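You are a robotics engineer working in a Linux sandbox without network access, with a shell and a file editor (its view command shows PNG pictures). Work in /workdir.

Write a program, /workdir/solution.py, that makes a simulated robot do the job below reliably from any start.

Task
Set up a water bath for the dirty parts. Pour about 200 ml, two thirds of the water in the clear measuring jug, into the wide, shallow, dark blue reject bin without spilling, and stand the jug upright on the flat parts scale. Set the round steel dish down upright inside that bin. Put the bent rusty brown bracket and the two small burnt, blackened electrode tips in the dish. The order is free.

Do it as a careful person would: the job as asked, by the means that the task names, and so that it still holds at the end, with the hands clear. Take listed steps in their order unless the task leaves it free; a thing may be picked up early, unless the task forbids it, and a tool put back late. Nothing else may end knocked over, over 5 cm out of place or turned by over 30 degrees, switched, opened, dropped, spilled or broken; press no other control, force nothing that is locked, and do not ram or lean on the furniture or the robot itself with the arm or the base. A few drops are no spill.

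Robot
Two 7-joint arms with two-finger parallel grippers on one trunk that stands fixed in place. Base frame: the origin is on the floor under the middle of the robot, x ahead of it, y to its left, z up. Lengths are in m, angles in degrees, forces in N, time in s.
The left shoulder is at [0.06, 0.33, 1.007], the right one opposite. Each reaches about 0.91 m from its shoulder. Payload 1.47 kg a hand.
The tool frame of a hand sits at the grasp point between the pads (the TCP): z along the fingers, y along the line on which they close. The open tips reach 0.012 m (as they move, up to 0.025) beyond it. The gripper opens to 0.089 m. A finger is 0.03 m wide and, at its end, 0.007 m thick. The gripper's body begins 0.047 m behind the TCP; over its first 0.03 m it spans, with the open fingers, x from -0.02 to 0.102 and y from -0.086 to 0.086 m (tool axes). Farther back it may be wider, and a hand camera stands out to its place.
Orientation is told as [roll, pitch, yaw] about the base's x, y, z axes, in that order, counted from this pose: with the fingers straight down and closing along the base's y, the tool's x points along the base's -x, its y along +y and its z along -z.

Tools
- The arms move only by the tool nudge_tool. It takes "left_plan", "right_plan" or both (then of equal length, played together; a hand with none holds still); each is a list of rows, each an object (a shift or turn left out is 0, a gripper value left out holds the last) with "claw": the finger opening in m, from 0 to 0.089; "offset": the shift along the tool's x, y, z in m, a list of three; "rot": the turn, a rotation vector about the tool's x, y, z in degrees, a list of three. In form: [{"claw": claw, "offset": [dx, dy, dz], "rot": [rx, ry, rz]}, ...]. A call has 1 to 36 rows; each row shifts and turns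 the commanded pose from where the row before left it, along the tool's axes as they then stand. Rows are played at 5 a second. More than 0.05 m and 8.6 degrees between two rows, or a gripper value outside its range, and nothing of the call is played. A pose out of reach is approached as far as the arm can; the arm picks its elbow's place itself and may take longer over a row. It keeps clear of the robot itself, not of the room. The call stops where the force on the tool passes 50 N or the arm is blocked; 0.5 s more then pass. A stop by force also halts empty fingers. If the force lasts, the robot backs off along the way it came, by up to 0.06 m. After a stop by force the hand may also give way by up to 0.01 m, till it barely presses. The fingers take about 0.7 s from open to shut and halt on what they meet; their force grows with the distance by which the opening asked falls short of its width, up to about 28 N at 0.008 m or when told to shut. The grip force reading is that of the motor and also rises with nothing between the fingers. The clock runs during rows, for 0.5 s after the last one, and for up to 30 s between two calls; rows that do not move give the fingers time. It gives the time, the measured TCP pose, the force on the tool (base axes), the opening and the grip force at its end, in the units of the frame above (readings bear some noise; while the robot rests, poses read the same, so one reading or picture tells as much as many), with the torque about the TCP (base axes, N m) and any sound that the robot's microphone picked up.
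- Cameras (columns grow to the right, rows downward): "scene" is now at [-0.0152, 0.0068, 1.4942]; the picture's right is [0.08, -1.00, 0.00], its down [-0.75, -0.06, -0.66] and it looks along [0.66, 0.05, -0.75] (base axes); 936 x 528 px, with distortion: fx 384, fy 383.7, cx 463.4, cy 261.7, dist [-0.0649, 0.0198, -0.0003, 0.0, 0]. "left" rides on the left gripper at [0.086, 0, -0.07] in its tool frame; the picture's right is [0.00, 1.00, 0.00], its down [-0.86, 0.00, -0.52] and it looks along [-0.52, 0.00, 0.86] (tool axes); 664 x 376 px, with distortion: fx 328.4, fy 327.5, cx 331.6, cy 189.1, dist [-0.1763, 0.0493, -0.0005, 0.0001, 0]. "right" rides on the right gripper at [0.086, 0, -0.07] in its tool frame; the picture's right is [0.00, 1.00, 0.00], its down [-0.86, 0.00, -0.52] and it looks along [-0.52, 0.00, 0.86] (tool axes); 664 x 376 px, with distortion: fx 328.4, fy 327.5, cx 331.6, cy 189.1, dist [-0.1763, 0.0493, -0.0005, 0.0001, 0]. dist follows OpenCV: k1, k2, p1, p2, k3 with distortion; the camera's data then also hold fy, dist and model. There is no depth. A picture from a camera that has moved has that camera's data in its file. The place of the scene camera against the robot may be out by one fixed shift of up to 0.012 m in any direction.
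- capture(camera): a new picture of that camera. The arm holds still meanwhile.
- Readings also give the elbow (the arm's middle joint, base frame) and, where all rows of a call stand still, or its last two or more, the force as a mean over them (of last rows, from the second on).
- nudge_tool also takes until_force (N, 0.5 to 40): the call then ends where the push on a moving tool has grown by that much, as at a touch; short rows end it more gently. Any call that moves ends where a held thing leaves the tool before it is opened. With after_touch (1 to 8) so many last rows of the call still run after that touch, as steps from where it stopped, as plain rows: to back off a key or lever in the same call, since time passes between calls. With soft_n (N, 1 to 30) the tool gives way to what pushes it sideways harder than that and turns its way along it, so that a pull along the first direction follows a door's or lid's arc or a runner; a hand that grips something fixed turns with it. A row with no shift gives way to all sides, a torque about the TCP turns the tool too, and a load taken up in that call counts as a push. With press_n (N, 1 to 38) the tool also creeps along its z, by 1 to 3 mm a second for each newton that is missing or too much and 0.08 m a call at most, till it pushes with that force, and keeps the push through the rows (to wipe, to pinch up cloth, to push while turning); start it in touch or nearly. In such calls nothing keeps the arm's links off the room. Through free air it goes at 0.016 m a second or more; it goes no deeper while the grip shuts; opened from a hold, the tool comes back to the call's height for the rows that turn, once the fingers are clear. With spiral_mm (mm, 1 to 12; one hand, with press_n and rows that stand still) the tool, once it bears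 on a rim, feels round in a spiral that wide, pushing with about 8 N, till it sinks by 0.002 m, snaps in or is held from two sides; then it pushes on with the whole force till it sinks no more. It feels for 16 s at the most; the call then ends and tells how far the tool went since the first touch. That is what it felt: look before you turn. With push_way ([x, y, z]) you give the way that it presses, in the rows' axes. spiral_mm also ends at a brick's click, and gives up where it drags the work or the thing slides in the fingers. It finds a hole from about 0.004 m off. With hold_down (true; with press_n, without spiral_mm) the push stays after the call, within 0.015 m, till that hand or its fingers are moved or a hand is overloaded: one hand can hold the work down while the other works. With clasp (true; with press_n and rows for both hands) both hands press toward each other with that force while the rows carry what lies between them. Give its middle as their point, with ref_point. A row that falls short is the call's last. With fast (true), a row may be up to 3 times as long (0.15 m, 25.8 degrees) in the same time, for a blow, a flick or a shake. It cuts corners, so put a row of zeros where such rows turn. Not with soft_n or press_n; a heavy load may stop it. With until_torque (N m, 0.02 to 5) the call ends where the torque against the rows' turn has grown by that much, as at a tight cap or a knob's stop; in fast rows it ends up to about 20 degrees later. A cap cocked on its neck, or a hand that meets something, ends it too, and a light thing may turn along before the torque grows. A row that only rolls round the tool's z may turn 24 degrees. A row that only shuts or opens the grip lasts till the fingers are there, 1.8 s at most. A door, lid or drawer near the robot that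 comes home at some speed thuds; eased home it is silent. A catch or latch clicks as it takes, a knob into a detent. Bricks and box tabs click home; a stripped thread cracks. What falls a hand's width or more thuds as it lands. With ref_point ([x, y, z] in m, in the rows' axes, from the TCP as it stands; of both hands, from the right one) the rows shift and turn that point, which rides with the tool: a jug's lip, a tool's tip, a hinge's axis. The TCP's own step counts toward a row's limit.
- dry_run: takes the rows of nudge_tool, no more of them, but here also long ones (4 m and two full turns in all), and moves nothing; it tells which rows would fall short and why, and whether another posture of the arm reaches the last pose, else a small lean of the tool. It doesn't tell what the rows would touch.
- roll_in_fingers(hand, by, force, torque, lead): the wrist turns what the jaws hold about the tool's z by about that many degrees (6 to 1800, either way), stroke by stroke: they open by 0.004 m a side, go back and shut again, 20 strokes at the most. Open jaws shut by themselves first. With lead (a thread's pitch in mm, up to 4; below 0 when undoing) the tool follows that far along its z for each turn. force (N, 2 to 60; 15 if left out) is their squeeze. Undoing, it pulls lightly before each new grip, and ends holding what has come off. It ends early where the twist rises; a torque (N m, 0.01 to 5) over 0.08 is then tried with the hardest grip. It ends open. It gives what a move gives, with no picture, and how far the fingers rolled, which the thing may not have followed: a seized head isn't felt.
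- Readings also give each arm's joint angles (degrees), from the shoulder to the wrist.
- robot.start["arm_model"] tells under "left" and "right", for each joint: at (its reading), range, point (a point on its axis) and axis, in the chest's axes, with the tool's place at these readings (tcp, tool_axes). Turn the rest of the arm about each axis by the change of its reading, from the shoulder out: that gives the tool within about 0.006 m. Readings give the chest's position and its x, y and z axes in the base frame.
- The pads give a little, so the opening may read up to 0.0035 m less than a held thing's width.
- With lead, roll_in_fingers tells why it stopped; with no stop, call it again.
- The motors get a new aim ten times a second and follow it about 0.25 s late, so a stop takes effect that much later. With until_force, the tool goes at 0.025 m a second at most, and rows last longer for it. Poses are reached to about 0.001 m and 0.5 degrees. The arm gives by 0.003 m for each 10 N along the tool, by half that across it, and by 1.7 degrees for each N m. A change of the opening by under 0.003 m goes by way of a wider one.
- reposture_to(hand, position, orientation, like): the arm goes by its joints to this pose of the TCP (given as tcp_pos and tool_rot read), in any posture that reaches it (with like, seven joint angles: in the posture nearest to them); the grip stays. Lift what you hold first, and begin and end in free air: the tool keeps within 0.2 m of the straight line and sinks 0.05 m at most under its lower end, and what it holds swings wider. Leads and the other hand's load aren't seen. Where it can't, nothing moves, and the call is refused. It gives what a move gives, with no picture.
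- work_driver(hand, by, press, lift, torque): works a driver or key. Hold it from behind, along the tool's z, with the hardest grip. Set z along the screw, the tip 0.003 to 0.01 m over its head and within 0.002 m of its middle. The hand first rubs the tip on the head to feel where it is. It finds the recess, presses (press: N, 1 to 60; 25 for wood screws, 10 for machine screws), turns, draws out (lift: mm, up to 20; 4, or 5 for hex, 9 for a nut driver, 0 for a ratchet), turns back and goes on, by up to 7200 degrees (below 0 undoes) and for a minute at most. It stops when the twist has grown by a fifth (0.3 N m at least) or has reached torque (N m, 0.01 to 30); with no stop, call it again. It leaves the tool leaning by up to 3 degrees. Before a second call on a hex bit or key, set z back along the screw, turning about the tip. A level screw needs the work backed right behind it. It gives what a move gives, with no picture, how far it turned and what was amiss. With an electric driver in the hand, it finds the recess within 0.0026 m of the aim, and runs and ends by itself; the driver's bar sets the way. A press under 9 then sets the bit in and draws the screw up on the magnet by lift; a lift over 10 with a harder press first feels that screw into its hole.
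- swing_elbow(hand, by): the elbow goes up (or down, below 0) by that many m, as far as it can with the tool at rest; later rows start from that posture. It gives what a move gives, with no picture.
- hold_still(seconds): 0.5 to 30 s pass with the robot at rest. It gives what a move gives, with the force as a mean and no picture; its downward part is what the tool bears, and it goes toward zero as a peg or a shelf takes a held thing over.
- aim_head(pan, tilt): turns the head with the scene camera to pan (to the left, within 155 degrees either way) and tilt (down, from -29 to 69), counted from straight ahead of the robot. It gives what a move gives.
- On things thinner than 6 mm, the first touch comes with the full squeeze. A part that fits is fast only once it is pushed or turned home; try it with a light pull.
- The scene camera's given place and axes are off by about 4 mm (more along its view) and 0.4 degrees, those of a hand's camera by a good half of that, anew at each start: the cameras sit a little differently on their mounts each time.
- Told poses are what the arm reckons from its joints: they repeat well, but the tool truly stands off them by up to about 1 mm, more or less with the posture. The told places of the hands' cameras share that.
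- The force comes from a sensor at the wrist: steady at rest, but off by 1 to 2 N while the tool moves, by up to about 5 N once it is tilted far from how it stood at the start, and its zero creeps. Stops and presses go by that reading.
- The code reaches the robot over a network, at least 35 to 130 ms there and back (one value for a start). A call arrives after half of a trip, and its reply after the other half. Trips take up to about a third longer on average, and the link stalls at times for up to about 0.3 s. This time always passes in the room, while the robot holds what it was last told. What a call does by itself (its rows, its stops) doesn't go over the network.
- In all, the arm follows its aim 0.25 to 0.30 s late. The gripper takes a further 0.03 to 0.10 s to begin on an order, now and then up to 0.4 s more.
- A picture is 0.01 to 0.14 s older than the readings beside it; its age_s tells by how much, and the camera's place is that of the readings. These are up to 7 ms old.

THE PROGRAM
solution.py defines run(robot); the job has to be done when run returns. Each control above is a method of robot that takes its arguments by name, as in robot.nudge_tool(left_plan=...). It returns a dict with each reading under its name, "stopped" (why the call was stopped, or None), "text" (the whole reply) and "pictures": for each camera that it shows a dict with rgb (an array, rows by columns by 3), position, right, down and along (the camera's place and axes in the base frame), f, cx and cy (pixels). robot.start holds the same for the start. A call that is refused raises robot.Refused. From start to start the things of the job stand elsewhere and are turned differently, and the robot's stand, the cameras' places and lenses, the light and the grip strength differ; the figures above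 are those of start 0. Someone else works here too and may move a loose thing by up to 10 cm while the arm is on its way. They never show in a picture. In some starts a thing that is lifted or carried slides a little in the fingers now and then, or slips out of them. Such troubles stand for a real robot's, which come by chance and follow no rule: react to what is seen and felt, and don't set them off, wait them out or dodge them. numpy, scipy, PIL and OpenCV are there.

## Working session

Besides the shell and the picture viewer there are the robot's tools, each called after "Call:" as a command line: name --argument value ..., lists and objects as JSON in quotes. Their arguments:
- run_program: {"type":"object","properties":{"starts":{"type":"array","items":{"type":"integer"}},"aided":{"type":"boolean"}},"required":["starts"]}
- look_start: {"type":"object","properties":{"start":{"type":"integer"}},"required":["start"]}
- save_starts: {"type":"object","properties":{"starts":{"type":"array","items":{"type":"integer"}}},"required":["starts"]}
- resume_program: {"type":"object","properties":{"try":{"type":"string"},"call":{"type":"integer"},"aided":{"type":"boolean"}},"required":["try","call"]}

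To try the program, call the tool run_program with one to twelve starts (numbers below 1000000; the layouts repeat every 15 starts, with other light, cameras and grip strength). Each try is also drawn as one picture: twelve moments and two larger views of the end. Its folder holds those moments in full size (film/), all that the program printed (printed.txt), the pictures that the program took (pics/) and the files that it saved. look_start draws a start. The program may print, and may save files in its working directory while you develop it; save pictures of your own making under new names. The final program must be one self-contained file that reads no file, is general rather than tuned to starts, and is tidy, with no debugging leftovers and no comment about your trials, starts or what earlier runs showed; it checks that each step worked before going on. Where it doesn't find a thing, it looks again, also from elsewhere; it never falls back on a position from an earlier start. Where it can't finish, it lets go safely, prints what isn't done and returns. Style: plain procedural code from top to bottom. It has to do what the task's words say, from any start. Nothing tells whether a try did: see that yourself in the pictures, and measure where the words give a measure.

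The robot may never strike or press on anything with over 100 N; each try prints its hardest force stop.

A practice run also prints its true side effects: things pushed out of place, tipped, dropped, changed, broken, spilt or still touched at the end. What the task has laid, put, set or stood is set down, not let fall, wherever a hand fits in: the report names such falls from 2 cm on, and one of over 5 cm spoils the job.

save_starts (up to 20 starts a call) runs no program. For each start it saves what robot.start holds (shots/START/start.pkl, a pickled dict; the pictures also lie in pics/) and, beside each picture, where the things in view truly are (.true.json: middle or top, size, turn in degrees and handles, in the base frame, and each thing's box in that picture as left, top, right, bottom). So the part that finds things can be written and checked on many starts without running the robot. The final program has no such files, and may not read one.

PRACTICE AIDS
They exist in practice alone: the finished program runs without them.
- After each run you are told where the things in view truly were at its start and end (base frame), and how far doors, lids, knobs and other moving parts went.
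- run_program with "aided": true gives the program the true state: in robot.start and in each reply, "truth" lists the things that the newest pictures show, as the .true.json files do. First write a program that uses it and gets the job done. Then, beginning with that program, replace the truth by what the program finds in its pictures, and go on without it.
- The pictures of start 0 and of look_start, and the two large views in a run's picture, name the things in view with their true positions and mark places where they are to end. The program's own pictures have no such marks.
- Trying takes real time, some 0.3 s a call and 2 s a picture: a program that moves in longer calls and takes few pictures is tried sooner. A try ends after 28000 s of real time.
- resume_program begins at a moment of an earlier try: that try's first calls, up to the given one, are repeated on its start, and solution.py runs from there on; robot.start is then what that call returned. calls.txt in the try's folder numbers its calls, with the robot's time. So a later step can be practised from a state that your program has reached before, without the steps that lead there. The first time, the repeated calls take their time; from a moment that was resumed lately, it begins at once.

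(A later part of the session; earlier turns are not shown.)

```bash
cd /workdir/dev; cat p2_see.py p3_find.py
```

```text
# ---------------------------------------------------------------- pictures

CELL = 0.01
SPACE = np.moveaxis(np.mgrid[-0.3:1.15:CELL, -1.2:1.2:CELL, BENCH + CELL / 2:BENCH + CLUTTER_HEIGHT:CELL], 0, -1)


def project(view, points):
    """The pixels of points, and how many pixels a metre makes there (NaN behind the camera)."""
    local = ((points - view.position) @ view.axes).astype(np.float32)
    depth = np.where(local[..., 2:] > 0.02, local[..., 2:], np.nan)
    flat = local[..., :2] / depth
    square = np.minimum(flat[..., :1] ** 2 + flat[..., 1:] ** 2, 4)
    return flat * (1 + square * (view.lens[0] + square * view.lens[1])) * view.focal + view.centre, view.focal[0] / depth


def sample(image, pixels):
    """The image's values at rows of pixels; NaN outside it."""
    return cv2.remap(image, np.nan_to_num(pixels, nan=-9), None, cv2.INTER_LINEAR, borderValue=np.nan)


def robot_mask(bot, view, shape):
    """The pixels that the arms, the fingers and a carried dish cover."""
    mask, ball = np.zeros(shape, np.uint8), np.vstack([ring(np.sqrt(1 - z * z), z, 12) for z in np.linspace(-1, 1, 7)])
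    bodies = []
    for hand in HANDS:
        tool, corners = tool_pose(bot, hand), backbone(bot.arms[hand], joints(bot, hand))
        finger = finger_points(finger_gap(bot, hand))
        bodies += [np.vstack([a + 0.055 * ball, b + 0.055 * ball]) for a, b in zip(corners, corners[1:])]
        bodies += [apply(tool, finger), apply(tool, finger * (1, -1, 1))]
    if bot.load and bot.load.name == "dish":
        bodies.append(apply(held_pose(bot), np.vstack([ring(DISH_RIM + 0.005, DISH_HEIGHT), ring(DISH_FOOT + 0.005, 0)])))
    for body in bodies:
        pixels = project(view, body)[0]
        pixels = np.clip(pixels[np.isfinite(pixels[:, 0])], -9000, 9000).astype(np.int32)
        if len(pixels):
            cv2.fillConvexPoly(mask, cv2.convexHull(pixels), 1)
    return cv2.dilate(mask, np.ones((9, 9), np.uint8)) > 0


def develop(bot, camera, picture):
    """Turns a picture into maps of its lightness and its tints, all measured against the bench's."""
    view = SimpleNamespace(position=np.array(picture["position"]), lens=np.float32(picture["dist"]), found={},
                           axes=np.column_stack([picture["right"], picture["down"], picture["along"]]),
                           focal=np.float32([picture["f"], picture["fy"]]), centre=np.float32([picture["cx"], picture["cy"]]))
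    rgb = cv2.GaussianBlur(np.float32(picture["rgb"]), (0, 0), 0.7)
    logs = np.log(rgb + 8)
    light, tint = logs.mean(2), logs[..., [0, 2]] - logs[..., [1]]
    view.hidden = robot_mask(bot, view, light.shape)
    plain = (np.abs(tint).max(2) < 0.25) & (rgb.max(2) < 240) & ~view.hidden
    plain &= light >= np.percentile(light[plain], 40)
    bot.casts[camera].append(np.median(tint[plain], 0))
    tint = (tint - np.median(bot.casts[camera], 0)) * np.clip((252 - rgb.max(2, keepdims=True)) / 12, 0, 1)
    view.light, view.red, view.blue = light - np.median(light[plain]), tint[..., 0], tint[..., 1]
    bench = (np.abs(view.red) < 0.04) & (np.abs(view.blue - 0.015) < 0.04) & (view.light > -0.7) & ~view.hidden
    view.bench = np.float32(cv2.erode(cv2.medianBlur(np.uint8(bench), 5), np.ones((7, 7), np.uint8)))
    return view


def carve(bot, view):
    """Strikes off the space over the bench that a picture shows to be free, with bare bench or the bin behind it.

    What is left counts as clutter where it stands on the bench or juts out from something that does."""
    backdrop = view.bench + cv2.erode(np.float32((view.blue - view.red > 0.2) & ~view.hidden), np.ones((7, 7)))
    bot.unseen &= ~(sample(backdrop, project(view, SPACE.reshape(len(SPACE), -1, 3))[0]) > 0.5).reshape(bot.unseen.shape)
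    footed = np.logical_and.accumulate(bot.unseen, axis=2)
    bot.clutter = bot.unseen & maximum_filter(footed, (7, 7, 3))


def look(bot, camera):
    view = develop(bot, camera, bot.robot.capture(camera=camera)["pictures"][camera])
    carve(bot, view)
    bot.views = bot.views[:3] + bot.views[3:][-40:] + [view]
    return view


def clutter(bot, points):
    """The cost of the points that may lie in something other than the known things."""
    cells = np.round((points - SPACE[0, 0, 0]) / CELL).astype(int)
    inside = np.all((cells >= 0) & (cells < bot.clutter.shape), 1)
    hits = points[inside][bot.clutter[tuple(cells[inside].T)]]
    return min(4, 0.4 * np.sqrt(np.sum(clearance(bot.things.values(), hits[:, None]) > 0.025)))


# ---------------------------------------------------------------- finding things

CUES = {
    "light": lambda view: view.light / 0.06,
    "dark": lambda view: -view.light / 0.35,
    "blue": lambda view: np.clip(view.blue - view.red - 0.16, -0.08, 0.14) / 0.07,
    "rust": lambda view: np.clip(view.red - np.abs(view.blue + 0.6 * view.red) - 0.14, -0.07, 0.12) / 0.07,
    "copper": lambda view: np.clip(view.red, 0.04, 0.25) / 0.05,
    "steel": lambda view: np.clip(-view.blue, -0.01, 0.04) / 0.025,
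    "water": lambda view: np.clip(-view.red - np.abs(view.blue - 0.01) / 2, 0.005, 0.06) / 0.025,
    "display": lambda view: np.clip(-np.maximum(view.red, view.blue), 0.015, 0.06) / 0.02,
    "plastic": lambda view: -view.red / 0.012,
    "print": lambda view: view.red / 0.015,
    "bare": lambda view: 3 * view.bench - 1,
}


def path(corners, step):
    """Points along a polyline."""
    corners = np.array(corners, float)
    pieces = [np.linspace(a, b, int(np.ceil(np.linalg.norm(b - a) / step)), endpoint=False)
              for a, b in zip(corners, corners[1:])]
    return np.vstack(pieces + [corners[-1:]])


def oblong(half_x, half_y, height, step):
    return path([(x * half_x, y * half_y, height) for x, y in ((1, -1), (1, 1), (-1, 1), (-1, -1), (1, -1))], step)


def circle(radius, height, count=36):
    return ring(radius, height, count)[np.r_[:count, 0]]


def graduation(height):
    radius = JUG_FOOT + (JUG_RIM - JUG_FOOT) * height / JUG_HEIGHT
    return np.array([(*(radius * heading(angle)), height) for angle in np.linspace(-112, -76, 9)])


def shape(step, yaws, least, *lines):
    """A thing's looks: the steps of its search, the least scores that count (from afar, close up) and its lines.

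    A line is (weight, style, cue, points). The style tells what the cue does there: an "edge" changes
    across the line, a "step" falls from the inside of a loop outwards, a "fill" is high on the line,
    and a number stands for a ridge of that width."""
    return SimpleNamespace(step=step, yaws=np.array(yaws, float), least=least, lines=lines)


def jug_shape(millilitres):
    level = 0.003 + millilitres / 8300
    return shape(0.012, [0], (0.3, 0.33),
                 (2, "step", "water", circle(0.05 + level / 20, level)), (1, "step", "water", circle(0.048, 0.003)),
                 (1, "edge", "light", circle(0.05 + level / 20, level)), (1, "step", "plastic", circle(0.061, 0.142)))


SHAPES = {
    "bin": shape(0.024, range(0, 180, 12), (0.52, 0.55),
                 (2, "step", "blue", oblong(0.176, 0.116, 0.094, 0.02)),
                 (1, "fill", "blue", oblong(0.161, 0.101, 0.085, 0.025)),
                 (1, "fill", "blue", oblong(0.153, 0.093, 0.02, 0.025)),
                 (1, "edge", "light", oblong(0.162, 0.102, BIN_HEIGHT, 0.025)),
                 (1, "edge", "light", oblong(*BIN_BASE, BIN_FLOOR, 0.025))),
    "scale": shape(0.016, range(0, 360, 12), (0.5, 0.38),
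                   (2, "edge", "light", oblong(0.109, 0.084, SCALE_HEIGHT, 0.025)),
                   (1, "step", "steel", oblong(0.109, 0.084, SCALE_HEIGHT, 0.04)),
                   (1, "step", "display", oblong(0.012, 0.029, SCALE_HEIGHT, 0.015) + SCALE_DISPLAY),
                   (1, "step", "dark", circle(0.008, SCALE_HEIGHT, 8) + SCALE_BUTTON)),
    "dish": shape(0.008, [0], (0.42, 0.46),
                  (2, "edge", "light", circle(DISH_RIM, DISH_HEIGHT)), (1, "step", "steel", circle(0.075, DISH_HEIGHT)),
                  (1, "edge", "light", circle(0.0625, 0.009))),
    "bracket": shape(0.01, range(0, 180, 20), (0.15, 0.38),
                     (2, "step", "rust", oblong(0.045, 0.022, 0.002, 0.012)),
                     (1, "step", "rust", oblong(BRACKET_HAT / 2, 0.022, 0.022, 0.016)),
                     (1, "fill", "rust", oblong(0.034, 0.011, 0.012, 0.012))),
    "tip": shape(0.004, [0], (0.22, 0.34),
                 (2, "step", "dark", circle(0.009, 0.018, 12)), (1, "edge", "light", circle(0.009, 0.018, 12)),
                 (1, "step", "dark", circle(0.008, 0.001, 12)), (1, "step", "copper", circle(0.008, 0.001, 12)),
                 (2, "fill", "bare", circle(0.032, 0.009, 16))),
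}
LAID_TIP = shape(0.003, [0], (0.45, 0.45),
                 (1, "step", "dark", circle(0.009, 0.018, 16)), (2, "edge", "light", circle(0.009, 0.018, 16)))
HANDLE = shape(0, range(0, 360, 4), (0.2, 0.2),
               (2, 0.034, "plastic", path([(0.066, 0, 0.13), (0.092, 0, 0.118), (0.095, 0, 0.035)], 0.006)),
               *[(0.5, 0.012, "print", graduation(height)) for height in (0.0645, 0.093, 0.119)])


def line_response(image, style, pixels, scale, blur):
    """How well the image shows each piece of a line, from -1 to 1; NaN where it is out of sight."""
    middle, along = (pixels[:, 1:] + pixels[:, :-1]) / 2, pixels[:, 1:] - pixels[:, :-1]
    if style == "fill":
        return np.tanh(sample(image, middle))
    width = blur if isinstance(style, str) else style / 2
    along *= np.maximum(scale[:, 1:] * width, 1.5) / (np.hypot(along[..., :1], along[..., 1:]) + 1e-6)
    outward = along[..., ::-1] * np.float32([-1, 1])
    inner, outer = sample(image, middle - outward), sample(image, middle + outward)
    if style == "step":
        return np.tanh(inner - outer)
    if style == "edge":
        across, lengthwise = (inner - outer) ** 2, (sample(image, middle + along) - sample(image, middle - along)) ** 2
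        return (across - lengthwise) / (across + lengthwise + 1)
    centre = sample(image, middle)
    return np.tanh(np.maximum(0, centre - np.maximum(inner, outer)))


def match(views, looks, poses, blur):
    """How well the pictures show a thing at each of these poses, give or take blur."""
    total, seen = np.zeros((2, len(poses)))
    for view, (weight, style, cue, points) in product(views, looks.lines):
        distance = np.median(np.linalg.norm(poses[:, :3, 3] - view.position, axis=1))
        image = cv2.GaussianBlur(np.float32(CUES[cue](view)), (0, 0), max(0.5, blur * view.focal[0] / distance / 2))
        image[view.hidden] = np.nan
        for first in range(0, len(poses), 10000):
            some = slice(first, first + 10000)
            placed = points @ poses[some, :3, :3].transpose(0, 2, 1) + poses[some, None, :3, 3]
            response = line_response(image, style, *project(view, placed), blur)
            total[some] += weight * np.nan_to_num(response).mean(1)
            seen[some] += weight * np.isfinite(response).mean(1)
    whole = len(views) * sum(line[0] for line in looks.lines)
    return total / (0.6 * seen + 0.4 * whole)


def standing_all(places, height):
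    poses = np.tile(shift(z=BENCH + height), (len(places), 1, 1))
    poses[:, :2, 3], poses[:, :2, 0], poses[:, :2, 1] = places[:, :2], heading(places[:, 2]).T, heading(places[:, 2] + 90).T
    return poses


def search(views, looks, spots, height=0.0, count=4):
    """Tries a thing on all spots and refines the best fits. Gives them as (score, place), best first."""
    places = np.column_stack([np.repeat(spots, len(looks.yaws), 0), np.tile(looks.yaws, len(spots))])
    scores, starts = match(views, looks, standing_all(places, height), 0.7 * looks.step), []
    for _ in range(count):
        starts.append(places[scores.argmax()])
        x, y, yaw = (places - starts[-1]).T
        scores[(np.hypot(x, y) < 3 * looks.step) & (np.abs(wrap(yaw)) < 135)] = -1
    places, step = np.array(starts), looks.step
    turns = np.linspace(-1, 1, 5) * np.diff(looks.yaws[:2]) / step if len(looks.yaws) > 1 else [0]
    nudges = np.array(list(product(np.linspace(-1, 1, 5), np.linspace(-1, 1, 5), turns)))
    while step > 0.0012:
        trials = places[:, None] + nudges * step
        step /= 2
        scores = match(views, looks, standing_all(trials.reshape(-1, 3), height), max(step, 0.002)).reshape(count, -1)
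        places = trials[range(count), scores.argmax(1)]
    return sorted(zip(scores.max(1), places), key=lambda fit: -fit[0])


def spots_around(centre, radius, step):
    spots = block((-radius, radius), (-radius, radius), (0, 0), step)[:, :2]
    return spots[np.hypot(*spots.T) <= radius] + centre[:2]


def spots_in_view(bot, view, step):
    """The spots within the arms' reach that a picture takes in."""
    spots = spots_around(np.zeros(2), REACH + 0.4, step)
    reach = np.min([np.hypot(*(spots - arm.shoulder[:2]).T) for arm in bot.arms.values()], 0)
    pixels = project(view, np.insert(spots, 2, BENCH, 1))[0]
    inside = np.all((pixels > 0) & (pixels < view.light.shape[::-1]), 1)
    return spots[inside & (reach < REACH) & (reach > 0.25) & (spots[:, 0] > -0.2)]


def tip_doubt(view, place, height):
    """How far a fit falls short of a small dark thing that stands by itself and has some copper in it."""
    middle, scale = project(view, apply(standing(place, height), [0, 0, 0.009]))
    disc = np.float32(middle + scale * spots_around(np.zeros(2), 0.013, 0.001)[None])
    rays = np.float32([middle + scale * ring(radius, 0, 24)[:, :2] for radius in np.arange(0.012, 0.027, 0.002)])
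    around, red = np.nan_to_num(sample(view.light, rays), nan=-1), sample(view.red, disc)
    ground = max(np.percentile(around, 70), -0.6)
    alone = np.any((around > ground - 0.25) & (sample(view.red, rays) < 0.08), 0).mean()
    dark = np.mean(sample(view.light, disc) < ground - 0.4)
    copper = np.nan_to_num(np.minimum(red, 2.2 * red + sample(view.blue, disc))).max()
    return 1 - alone + (dark < 0.22) + np.interp(copper, (0.07, 0.14), (0.42, 0))


def read_display(view, scale):
    """The three digits that the scale shows, as a number; None if they cannot be made out."""
    def sharpened(image, blur):
        return cv2.GaussianBlur(image, (0, 0), blur) - cv2.GaussianBlur(image, (0, 0), 4)

    x, y = np.mgrid[0.073:0.101:0.0005, -0.032:0.032:0.0005]
    pixels = project(view, apply(standing(scale.place), np.dstack([x, y, np.full_like(x, SCALE_HEIGHT)])))[0]
    display, fits = sharpened(np.nan_to_num(sample(np.float32(view.light + view.red), pixels)), 0.5), []
    for digit in "0123456789":
        glyph = Image.new("L", (66, 74), 255)
        ImageDraw.Draw(glyph).text((33, 37), digit, 0, ImageFont.load_default(38), anchor="mm", stroke_width=1)
        fits.append(cv2.matchTemplate(display, sharpened(np.float32(glyph), 2)[21:54, 22:44], cv2.TM_CCOEFF_NORMED))
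    cells = np.array([np.array(fits)[:, :, left:left + 30].reshape(10, -1) for left in (0, 23, 46)])
    best = cells[:, :, cells.max(1).sum(0).argmax()]
    return int(best.argmax(1) @ (100, 10, 1)) if best[:2].max(1).min() > 0.62 else None


# ---------------------------------------------------------------- keeping track of things

def support(bot, kind, place):
    """What a thing of this kind stands in or on at this place, and how high above the bench that is."""
    dish, tub, scale = (bot.things.get(name) for name in ("dish", "bin", "scale"))
    if dish and kind in PART_SIZE and apart(place, dish.place) < DISH_FOOT + 0.006:
        return "dish", dish.height + DISH_FLOOR
    for thing, half, height in (tub, BIN_BASE, BIN_FLOOR), (scale, SCALE_HALF, SCALE_HEIGHT):
        if thing and kind not in ("bin", "scale"):
            if np.all(np.abs((np.linalg.inv(standing(thing.place)) @ standing(place))[:2, 3]) < half):
                return thing.kind, height
    return "bench", 0.0


def note(bot, name, place):
    """Notes where a thing stands; what is in it or on it goes along."""
    thing = bot.things.setdefault(name, SimpleNamespace(kind=KINDS[name], place=place))
    change = standing(place) @ np.linalg.inv(standing(thing.place))
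    thing.place = np.array(place)
    thing.on, thing.height = support(bot, thing.kind, place)
    for other, rider in bot.things.items():
        if rider.on == name:
            note(bot, other, place_of(change @ standing(rider.place)))


def looks_of(bot, kind, on="bench"):
    if kind == "jug":
        return jug_shape(bot.water)
    return LAID_TIP if kind == "tip" and on == "dish" else SHAPES[kind]


def is_twin(bot, name, place, radius):
    """Whether the other thing of the same kind is known to be about there."""
    return any(other != name and thing.kind == KINDS[name] and apart(place, thing.place) < radius
               for other, thing in bot.things.items())


def doubted(fits, view, height):
    """Fits of a tip, marked down as far as they could be something else, best first."""
    return sorted(((score - tip_doubt(view, place, height), place) for score, place in fits), key=lambda fit: -fit[0])


def refind(bot, name, views, radius=0.13, lenience=0.0):
    """Fits a known thing to the pictures within radius of its place. Gives whether it was seen."""
    thing = bot.things[name]
    for _ in range(2):
        looks, height = looks_of(bot, thing.kind, thing.on), thing.height
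        fits = search(views, looks, spots_around(thing.place, radius, looks.step), height, 6)
        if looks is SHAPES["tip"] and radius > 0.04:
            fits = doubted(fits, views[-1], height)
        fits = [(score, place) for score, place in fits if score > looks.least[1] - lenience
                and apart(place, thing.place) < radius + 0.005 and not is_twin(bot, name, place, 0.012)]
        if not fits:
            return False
        _, place = max(fits, key=lambda fit: fit[0] - apart(fit[1], thing.place) / 2)
        period = 360 if thing.kind == "scale" else 180
        turned = wrap(place[2] - thing.place[2], period) if len(looks.yaws) > 1 else 0
        note(bot, name, np.r_[place[:2], thing.place[2] + turned])
        if thing.height == height:
            break
    return True


def sightings(bot, name, views):
    """The places where the pictures seem to show the thing, picture by picture, as (score, place)."""
    kind, looks = KINDS[name], looks_of(bot, KINDS[name])
    for view in views:
        if kind not in view.found:
            spots = spots_in_view(bot, view, looks.step)
            fits = search([view], looks, spots, 0, 10) if len(spots) else []
            fits = doubted(fits, view, 0) if kind == "tip" else fits
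            view.found[kind] = [(score, place) for score, place in fits if score > looks.least[0]]
        yield from (fit for fit in view.found[kind] if not is_twin(bot, name, fit[1], 0.03))


def view_from(bot, hand, place, height, distance, slant, side=0):
    """Takes a picture of a point from this far, slanting from the upright and to one side if it can."""
    arm, body = bot.arms[hand], hand_points(OPEN)
    outward = bearing(np.asarray(place[:2]) - arm.shoulder[:2])
    options = []
    for tilt, share, farther in product(range(slant - 20, slant + 31, 5), (1, 0.5, 0) if side else (1,), (1, 1.3, 1.7)):
        camera = standing((*place[:2], outward + side * share), height) @ pointing(tilt) @ shift(z=-distance * farther)
        pose = camera @ turn("y", 31) @ shift(-0.086, 0, 0.07)
        options.append((abs(tilt - slant) / 15 + (1 - share) * abs(side) / 30 + 5 * (farther - 1) + stretch(arm, pose)
                        + crowding(clearance(obstacles(bot), apply(pose, body)), 0.04), pose))

    def finish(pose):
        return follow(bot, hand, descent(bot, hand, pose))[1] + clutter(bot, apply(pose, body)), pose

    travel(bot, hand, chosen(cheapest(options, finish), "get a close view"), OPEN)
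    return look(bot, hand)


def look_around(bot):
    """Pictures of the whole bench from the head, with the arms out of the way."""
    for hand in HANDS:
        park(bot, hand)
    for pan in (-25, 15, 50):
        bot.now = bot.robot.aim_head(pan=pan, tilt=42)
        yield look(bot, "scene")


def look_closer(bot):
    """Pictures of the bench from the hands, which also show what the arms and the bin hide from the head."""
    for hand, angle in (("left", 70), ("left", 35), ("left", 0), ("right", 0), ("right", -35), ("right", -70)):
        spot = bot.arms[hand].shoulder[:2] + 0.6 * heading(angle)
        yield view_from(bot, take_hand(bot, spot), spot, 0, 0.45, 25)


def survey(bot):
    views = list(look_around(bot))
    for name in KINDS:
        fits = list(sightings(bot, name, views))
        if fits:
            note(bot, name, max(fits, key=lambda fit: fit[0])[1])


def close_in(bot, name, partners):
    """Looks closely at where a thing is thought to be and follows it up. Gives the hand that saw it, or None."""
    thing, sides = bot.things[name], [0, 60]
    for _ in range(5):
        place = thing.place
        hand = take_hand(bot, place, *(bot.things[other].place for other in partners if other in bot.things))
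        if not sides or apart(place, bot.arms[hand].shoulder) > REACH + 0.1:
            return None
        if not refind(bot, name, [view_from(bot, hand, place, *CLOSE_VIEW[thing.kind], sides[0])]):
            del sides[0]
        elif apart(place, thing.place) < 0.035:
            return hand


def locate(bot, name, *partners):
    """Gets a close look at a thing, searching for it if need be.

    It looks with the hand that is best placed for the thing and its partners, and gives that hand."""
    known, tried = [(1, bot.things[name].place)] if name in bot.things else [], []
    for _, place in chain(known, sightings(bot, name, chain(bot.views[::-1], look_around(bot), look_closer(bot)))):
        if all(apart(place, other) > 0.03 for other in tried):
            tried.append(place)
            note(bot, name, place)
            hand = close_in(bot, name, partners)
            if hand:
                return hand
            del bot.things[name]
    raise Missing(f"the {name} is nowhere to be seen")


def find_handle(bot, hand):
    """Finds which way the jug faces, from its handle and its graduation, seen from several sides."""
    jug, views = bot.things["jug"], bot.views[-1:]
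    for side in (45, -45, 80, -80):
        views.append(view_from(bot, hand, jug.place, *CLOSE_VIEW["jug"], side))
        before = jug.place
        if not refind(bot, "jug", views[-1:]) or apart(before, jug.place) > 0.015:
            raise Trouble("the jug is no longer where it was")
        refind(bot, "jug", views, 0.015)
        places = np.column_stack([np.tile(jug.place[:2], (len(HANDLE.yaws), 1)), HANDLE.yaws])
        scores = match(views, HANDLE, standing_all(places, jug.height), 0.003)
        rivals = scores[np.abs(wrap(HANDLE.yaws - HANDLE.yaws[scores.argmax()])) > 25]
        if len(views) > 2 and scores.max() > max(HANDLE.least[1], 1.4 * rivals.max()):
            return note(bot, "jug", places[scores.argmax()])
    raise Trouble("the jug's handle cannot be made out")


def check_bin(bot):
    """Looks with the head whether the bin is still in its place. A doubt that a close look has settled is not raised again."""
    before = bot.things["bin"].place
    bot.now = bot.robot.aim_head(pan=bearing(before), tilt=42)
    views = [look(bot, "scene")]
    seen = refind(bot, "bin", views, lenience=0.15) or refind(bot, "bin", views, 0.01, lenience=0.3)
    sighted = standing(bot.things["bin"].place)
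    doubtful = not seen or unlike(standing(before), sighted) > 0.032
    if doubtful and all(unlike(sighted, doubt) > 0.015 for doubt in bot.doubts):
        bot.doubts.append(sighted)
        raise Trouble("the bin seems to have been moved")
    note(bot, "bin", before)


# ---------------------------------------------------------------- taking and setting down

def shunned(bot, pose):
    """The cost of a pose that is like one that has been tried before."""
    return 2 * sum(unlike(pose, other) < 0.03 for other in bot.tried)


def approach(bot, hand, pose):
    """The empty hand's way to a grip, by way of the place for the last look."""
    return descent(bot, hand, shift(z=HOVER) @ pose) + [pose]


def grasp(bot, hand, name, grip, opening, gaps, slide=0.0):
    """Takes a thing with the tool at grip (in the thing's frame), after a last look from just above it.

    The last stretch, slide, goes along the fingers; gaps are the bounds of the opening with a good hold."""
    thing = bot.things[name]
    planned = thing.place
    bot.tried.append(standing(planned, thing.height) @ grip)
    travel(bot, hand, shift(z=HOVER) @ bot.tried[-1], opening)
    for _ in range(3):
        before = thing.place
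        if not refind(bot, name, [look(bot, hand)], 0.03, 0.05) or unlike(standing(planned), standing(thing.place)) > 0.025:
            raise Trouble(f"the {name} is no longer where it was")
        if apart(before, thing.place) < 0.004:
            break
        bot.now = bot.robot.hold_still(seconds=1)
    pose = standing(thing.place, thing.height) @ grip
    entry = pose @ shift(z=-slide)
    move(bot, hand, [shift(z=0.06 - slide) @ entry, entry, pose], touch=4)
    if unlike(tool_pose(bot, hand), pose) < 0.007:
        set_fingers(bot, hand, 0.0)
        if gaps[0] < finger_gap(bot, hand) < gaps[1]:
            grip = np.linalg.inv(standing(thing.place, thing.height)) @ tool_pose(bot, hand)
            bot.load = SimpleNamespace(name=name, hand=hand, grip=grip, opening=opening, slide=slide, trail=[pose])
            return
        set_fingers(bot, hand, opening)
    move(bot, hand, [shift(z=0.06 - slide) @ entry], speed=0.06)
    raise Trouble(f"the fingers got no hold of the {name}")


def danger(bot, name, poses, points):
    """The cost of what the points of a carried thing come near to as it passes through the poses."""
    passed = np.vstack([apply(pose, points) for pose in poses])
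    return 4 * crowding(clearance(obstacles(bot, name), passed), 0.02) + clutter(bot, passed) / 2


def plan_carry(bot, hand, name, start, goal, yaw, points):
    """Picks the lowest safe way from start to goal, turning by yaw. Gives the cost and (poses, whether all is free)."""
    def finish(height):
        first, last = (lifted(bot, hand, pose, max(0, BENCH + height - apply(pose, points)[:, 2].min()))
                       for pose in (start, goal))
        way = [first, *swept(first, last, yaw), *swept(last, goal, 0)]
        cost = danger(bot, name, way, points)
        return cost, ([shift(z=min(0.05, first[2, 3] - start[2, 3])) @ start, *way], cost < 0.3)

    least, rate = CARRY[KINDS[name]]
    return cheapest([(rate * more, least + more) for more in (0, 0.025, 0.05, 0.08, 0.11, 0.14)], finish)


def carry(bot, poses, free, speed):
    """Takes the tool with its load through the poses; it feels its way unless that is known to be free."""
    move_freely(bot, bot.load.hand, poses, speed=speed, spin=30, touch=None if free else 10)


def held_pose(bot):
    return tool_pose(bot, bot.load.hand) @ np.linalg.inv(bot.load.grip)


def check_hold(bot):
    if finger_gap(bot, bot.load.hand) < 0.001:
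        raise Trouble(f"the {bot.load.name} has slipped out of the fingers")


def release(bot):
    """Opens the fingers a little, notes where the thing now stands and draws the hand away."""
    load, hand = bot.load, bot.load.hand
    note(bot, load.name, place_of(held_pose(bot)))
    bot.load = None
    set_fingers(bot, hand, min(OPEN, finger_gap(bot, hand) + RELEASE[KINDS[load.name]]))
    back = tool_pose(bot, hand) @ shift(z=-load.slide)
    move(bot, hand, [back, shift(z=HOVER) @ back], speed=0.06)


def set_down(bot, goal):
    """Lowers what is held until it touches down, which has to be about at the tool's pose goal, and lets go."""
    hand = bot.load.hand
    check_hold(bot)
    move_freely(bot, hand, [shift(z=tool_pose(bot, hand)[2, 3] - goal[2, 3]) @ goal], speed=0.1)
    mark = len(bot.load.trail)
    for _ in range(2):
        move(bot, hand, [shift(z=-0.008) @ goal], speed=0.025, touch=3)
        check_hold(bot)
        if tool_pose(bot, hand)[2, 3] - goal[2, 3] < 0.021:
            return release(bot)
    del bot.load.trail[mark:]
    bot.tried.append(goal)
    raise Trouble(f"something is in the way under the {bot.load.name}")


def let_go(bot):
    """Takes what is still held back the way it came, and sets it down where it stood."""
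    if not bot.load:
        return
    hand, (home, *trail) = bot.load.hand, bot.load.trail
    bot.now = bot.robot.hold_still(seconds=1)
    if finger_gap(bot, hand) > 0.001:
        way = [shift(z=max(0, home[2, 3] + 0.025 - pose[2, 3])) @ pose for pose in trail[::-1]]
        if not way or move(bot, hand, way, speed=0.1, spin=20):
            move(bot, hand, [shift(z=-0.008) @ home], speed=0.025, touch=3)
        elif finger_gap(bot, hand) > 0.001:
            move(bot, hand, [shift(z=-0.3) @ tool_pose(bot, hand)], speed=0.025, touch=3)
    release(bot)
```

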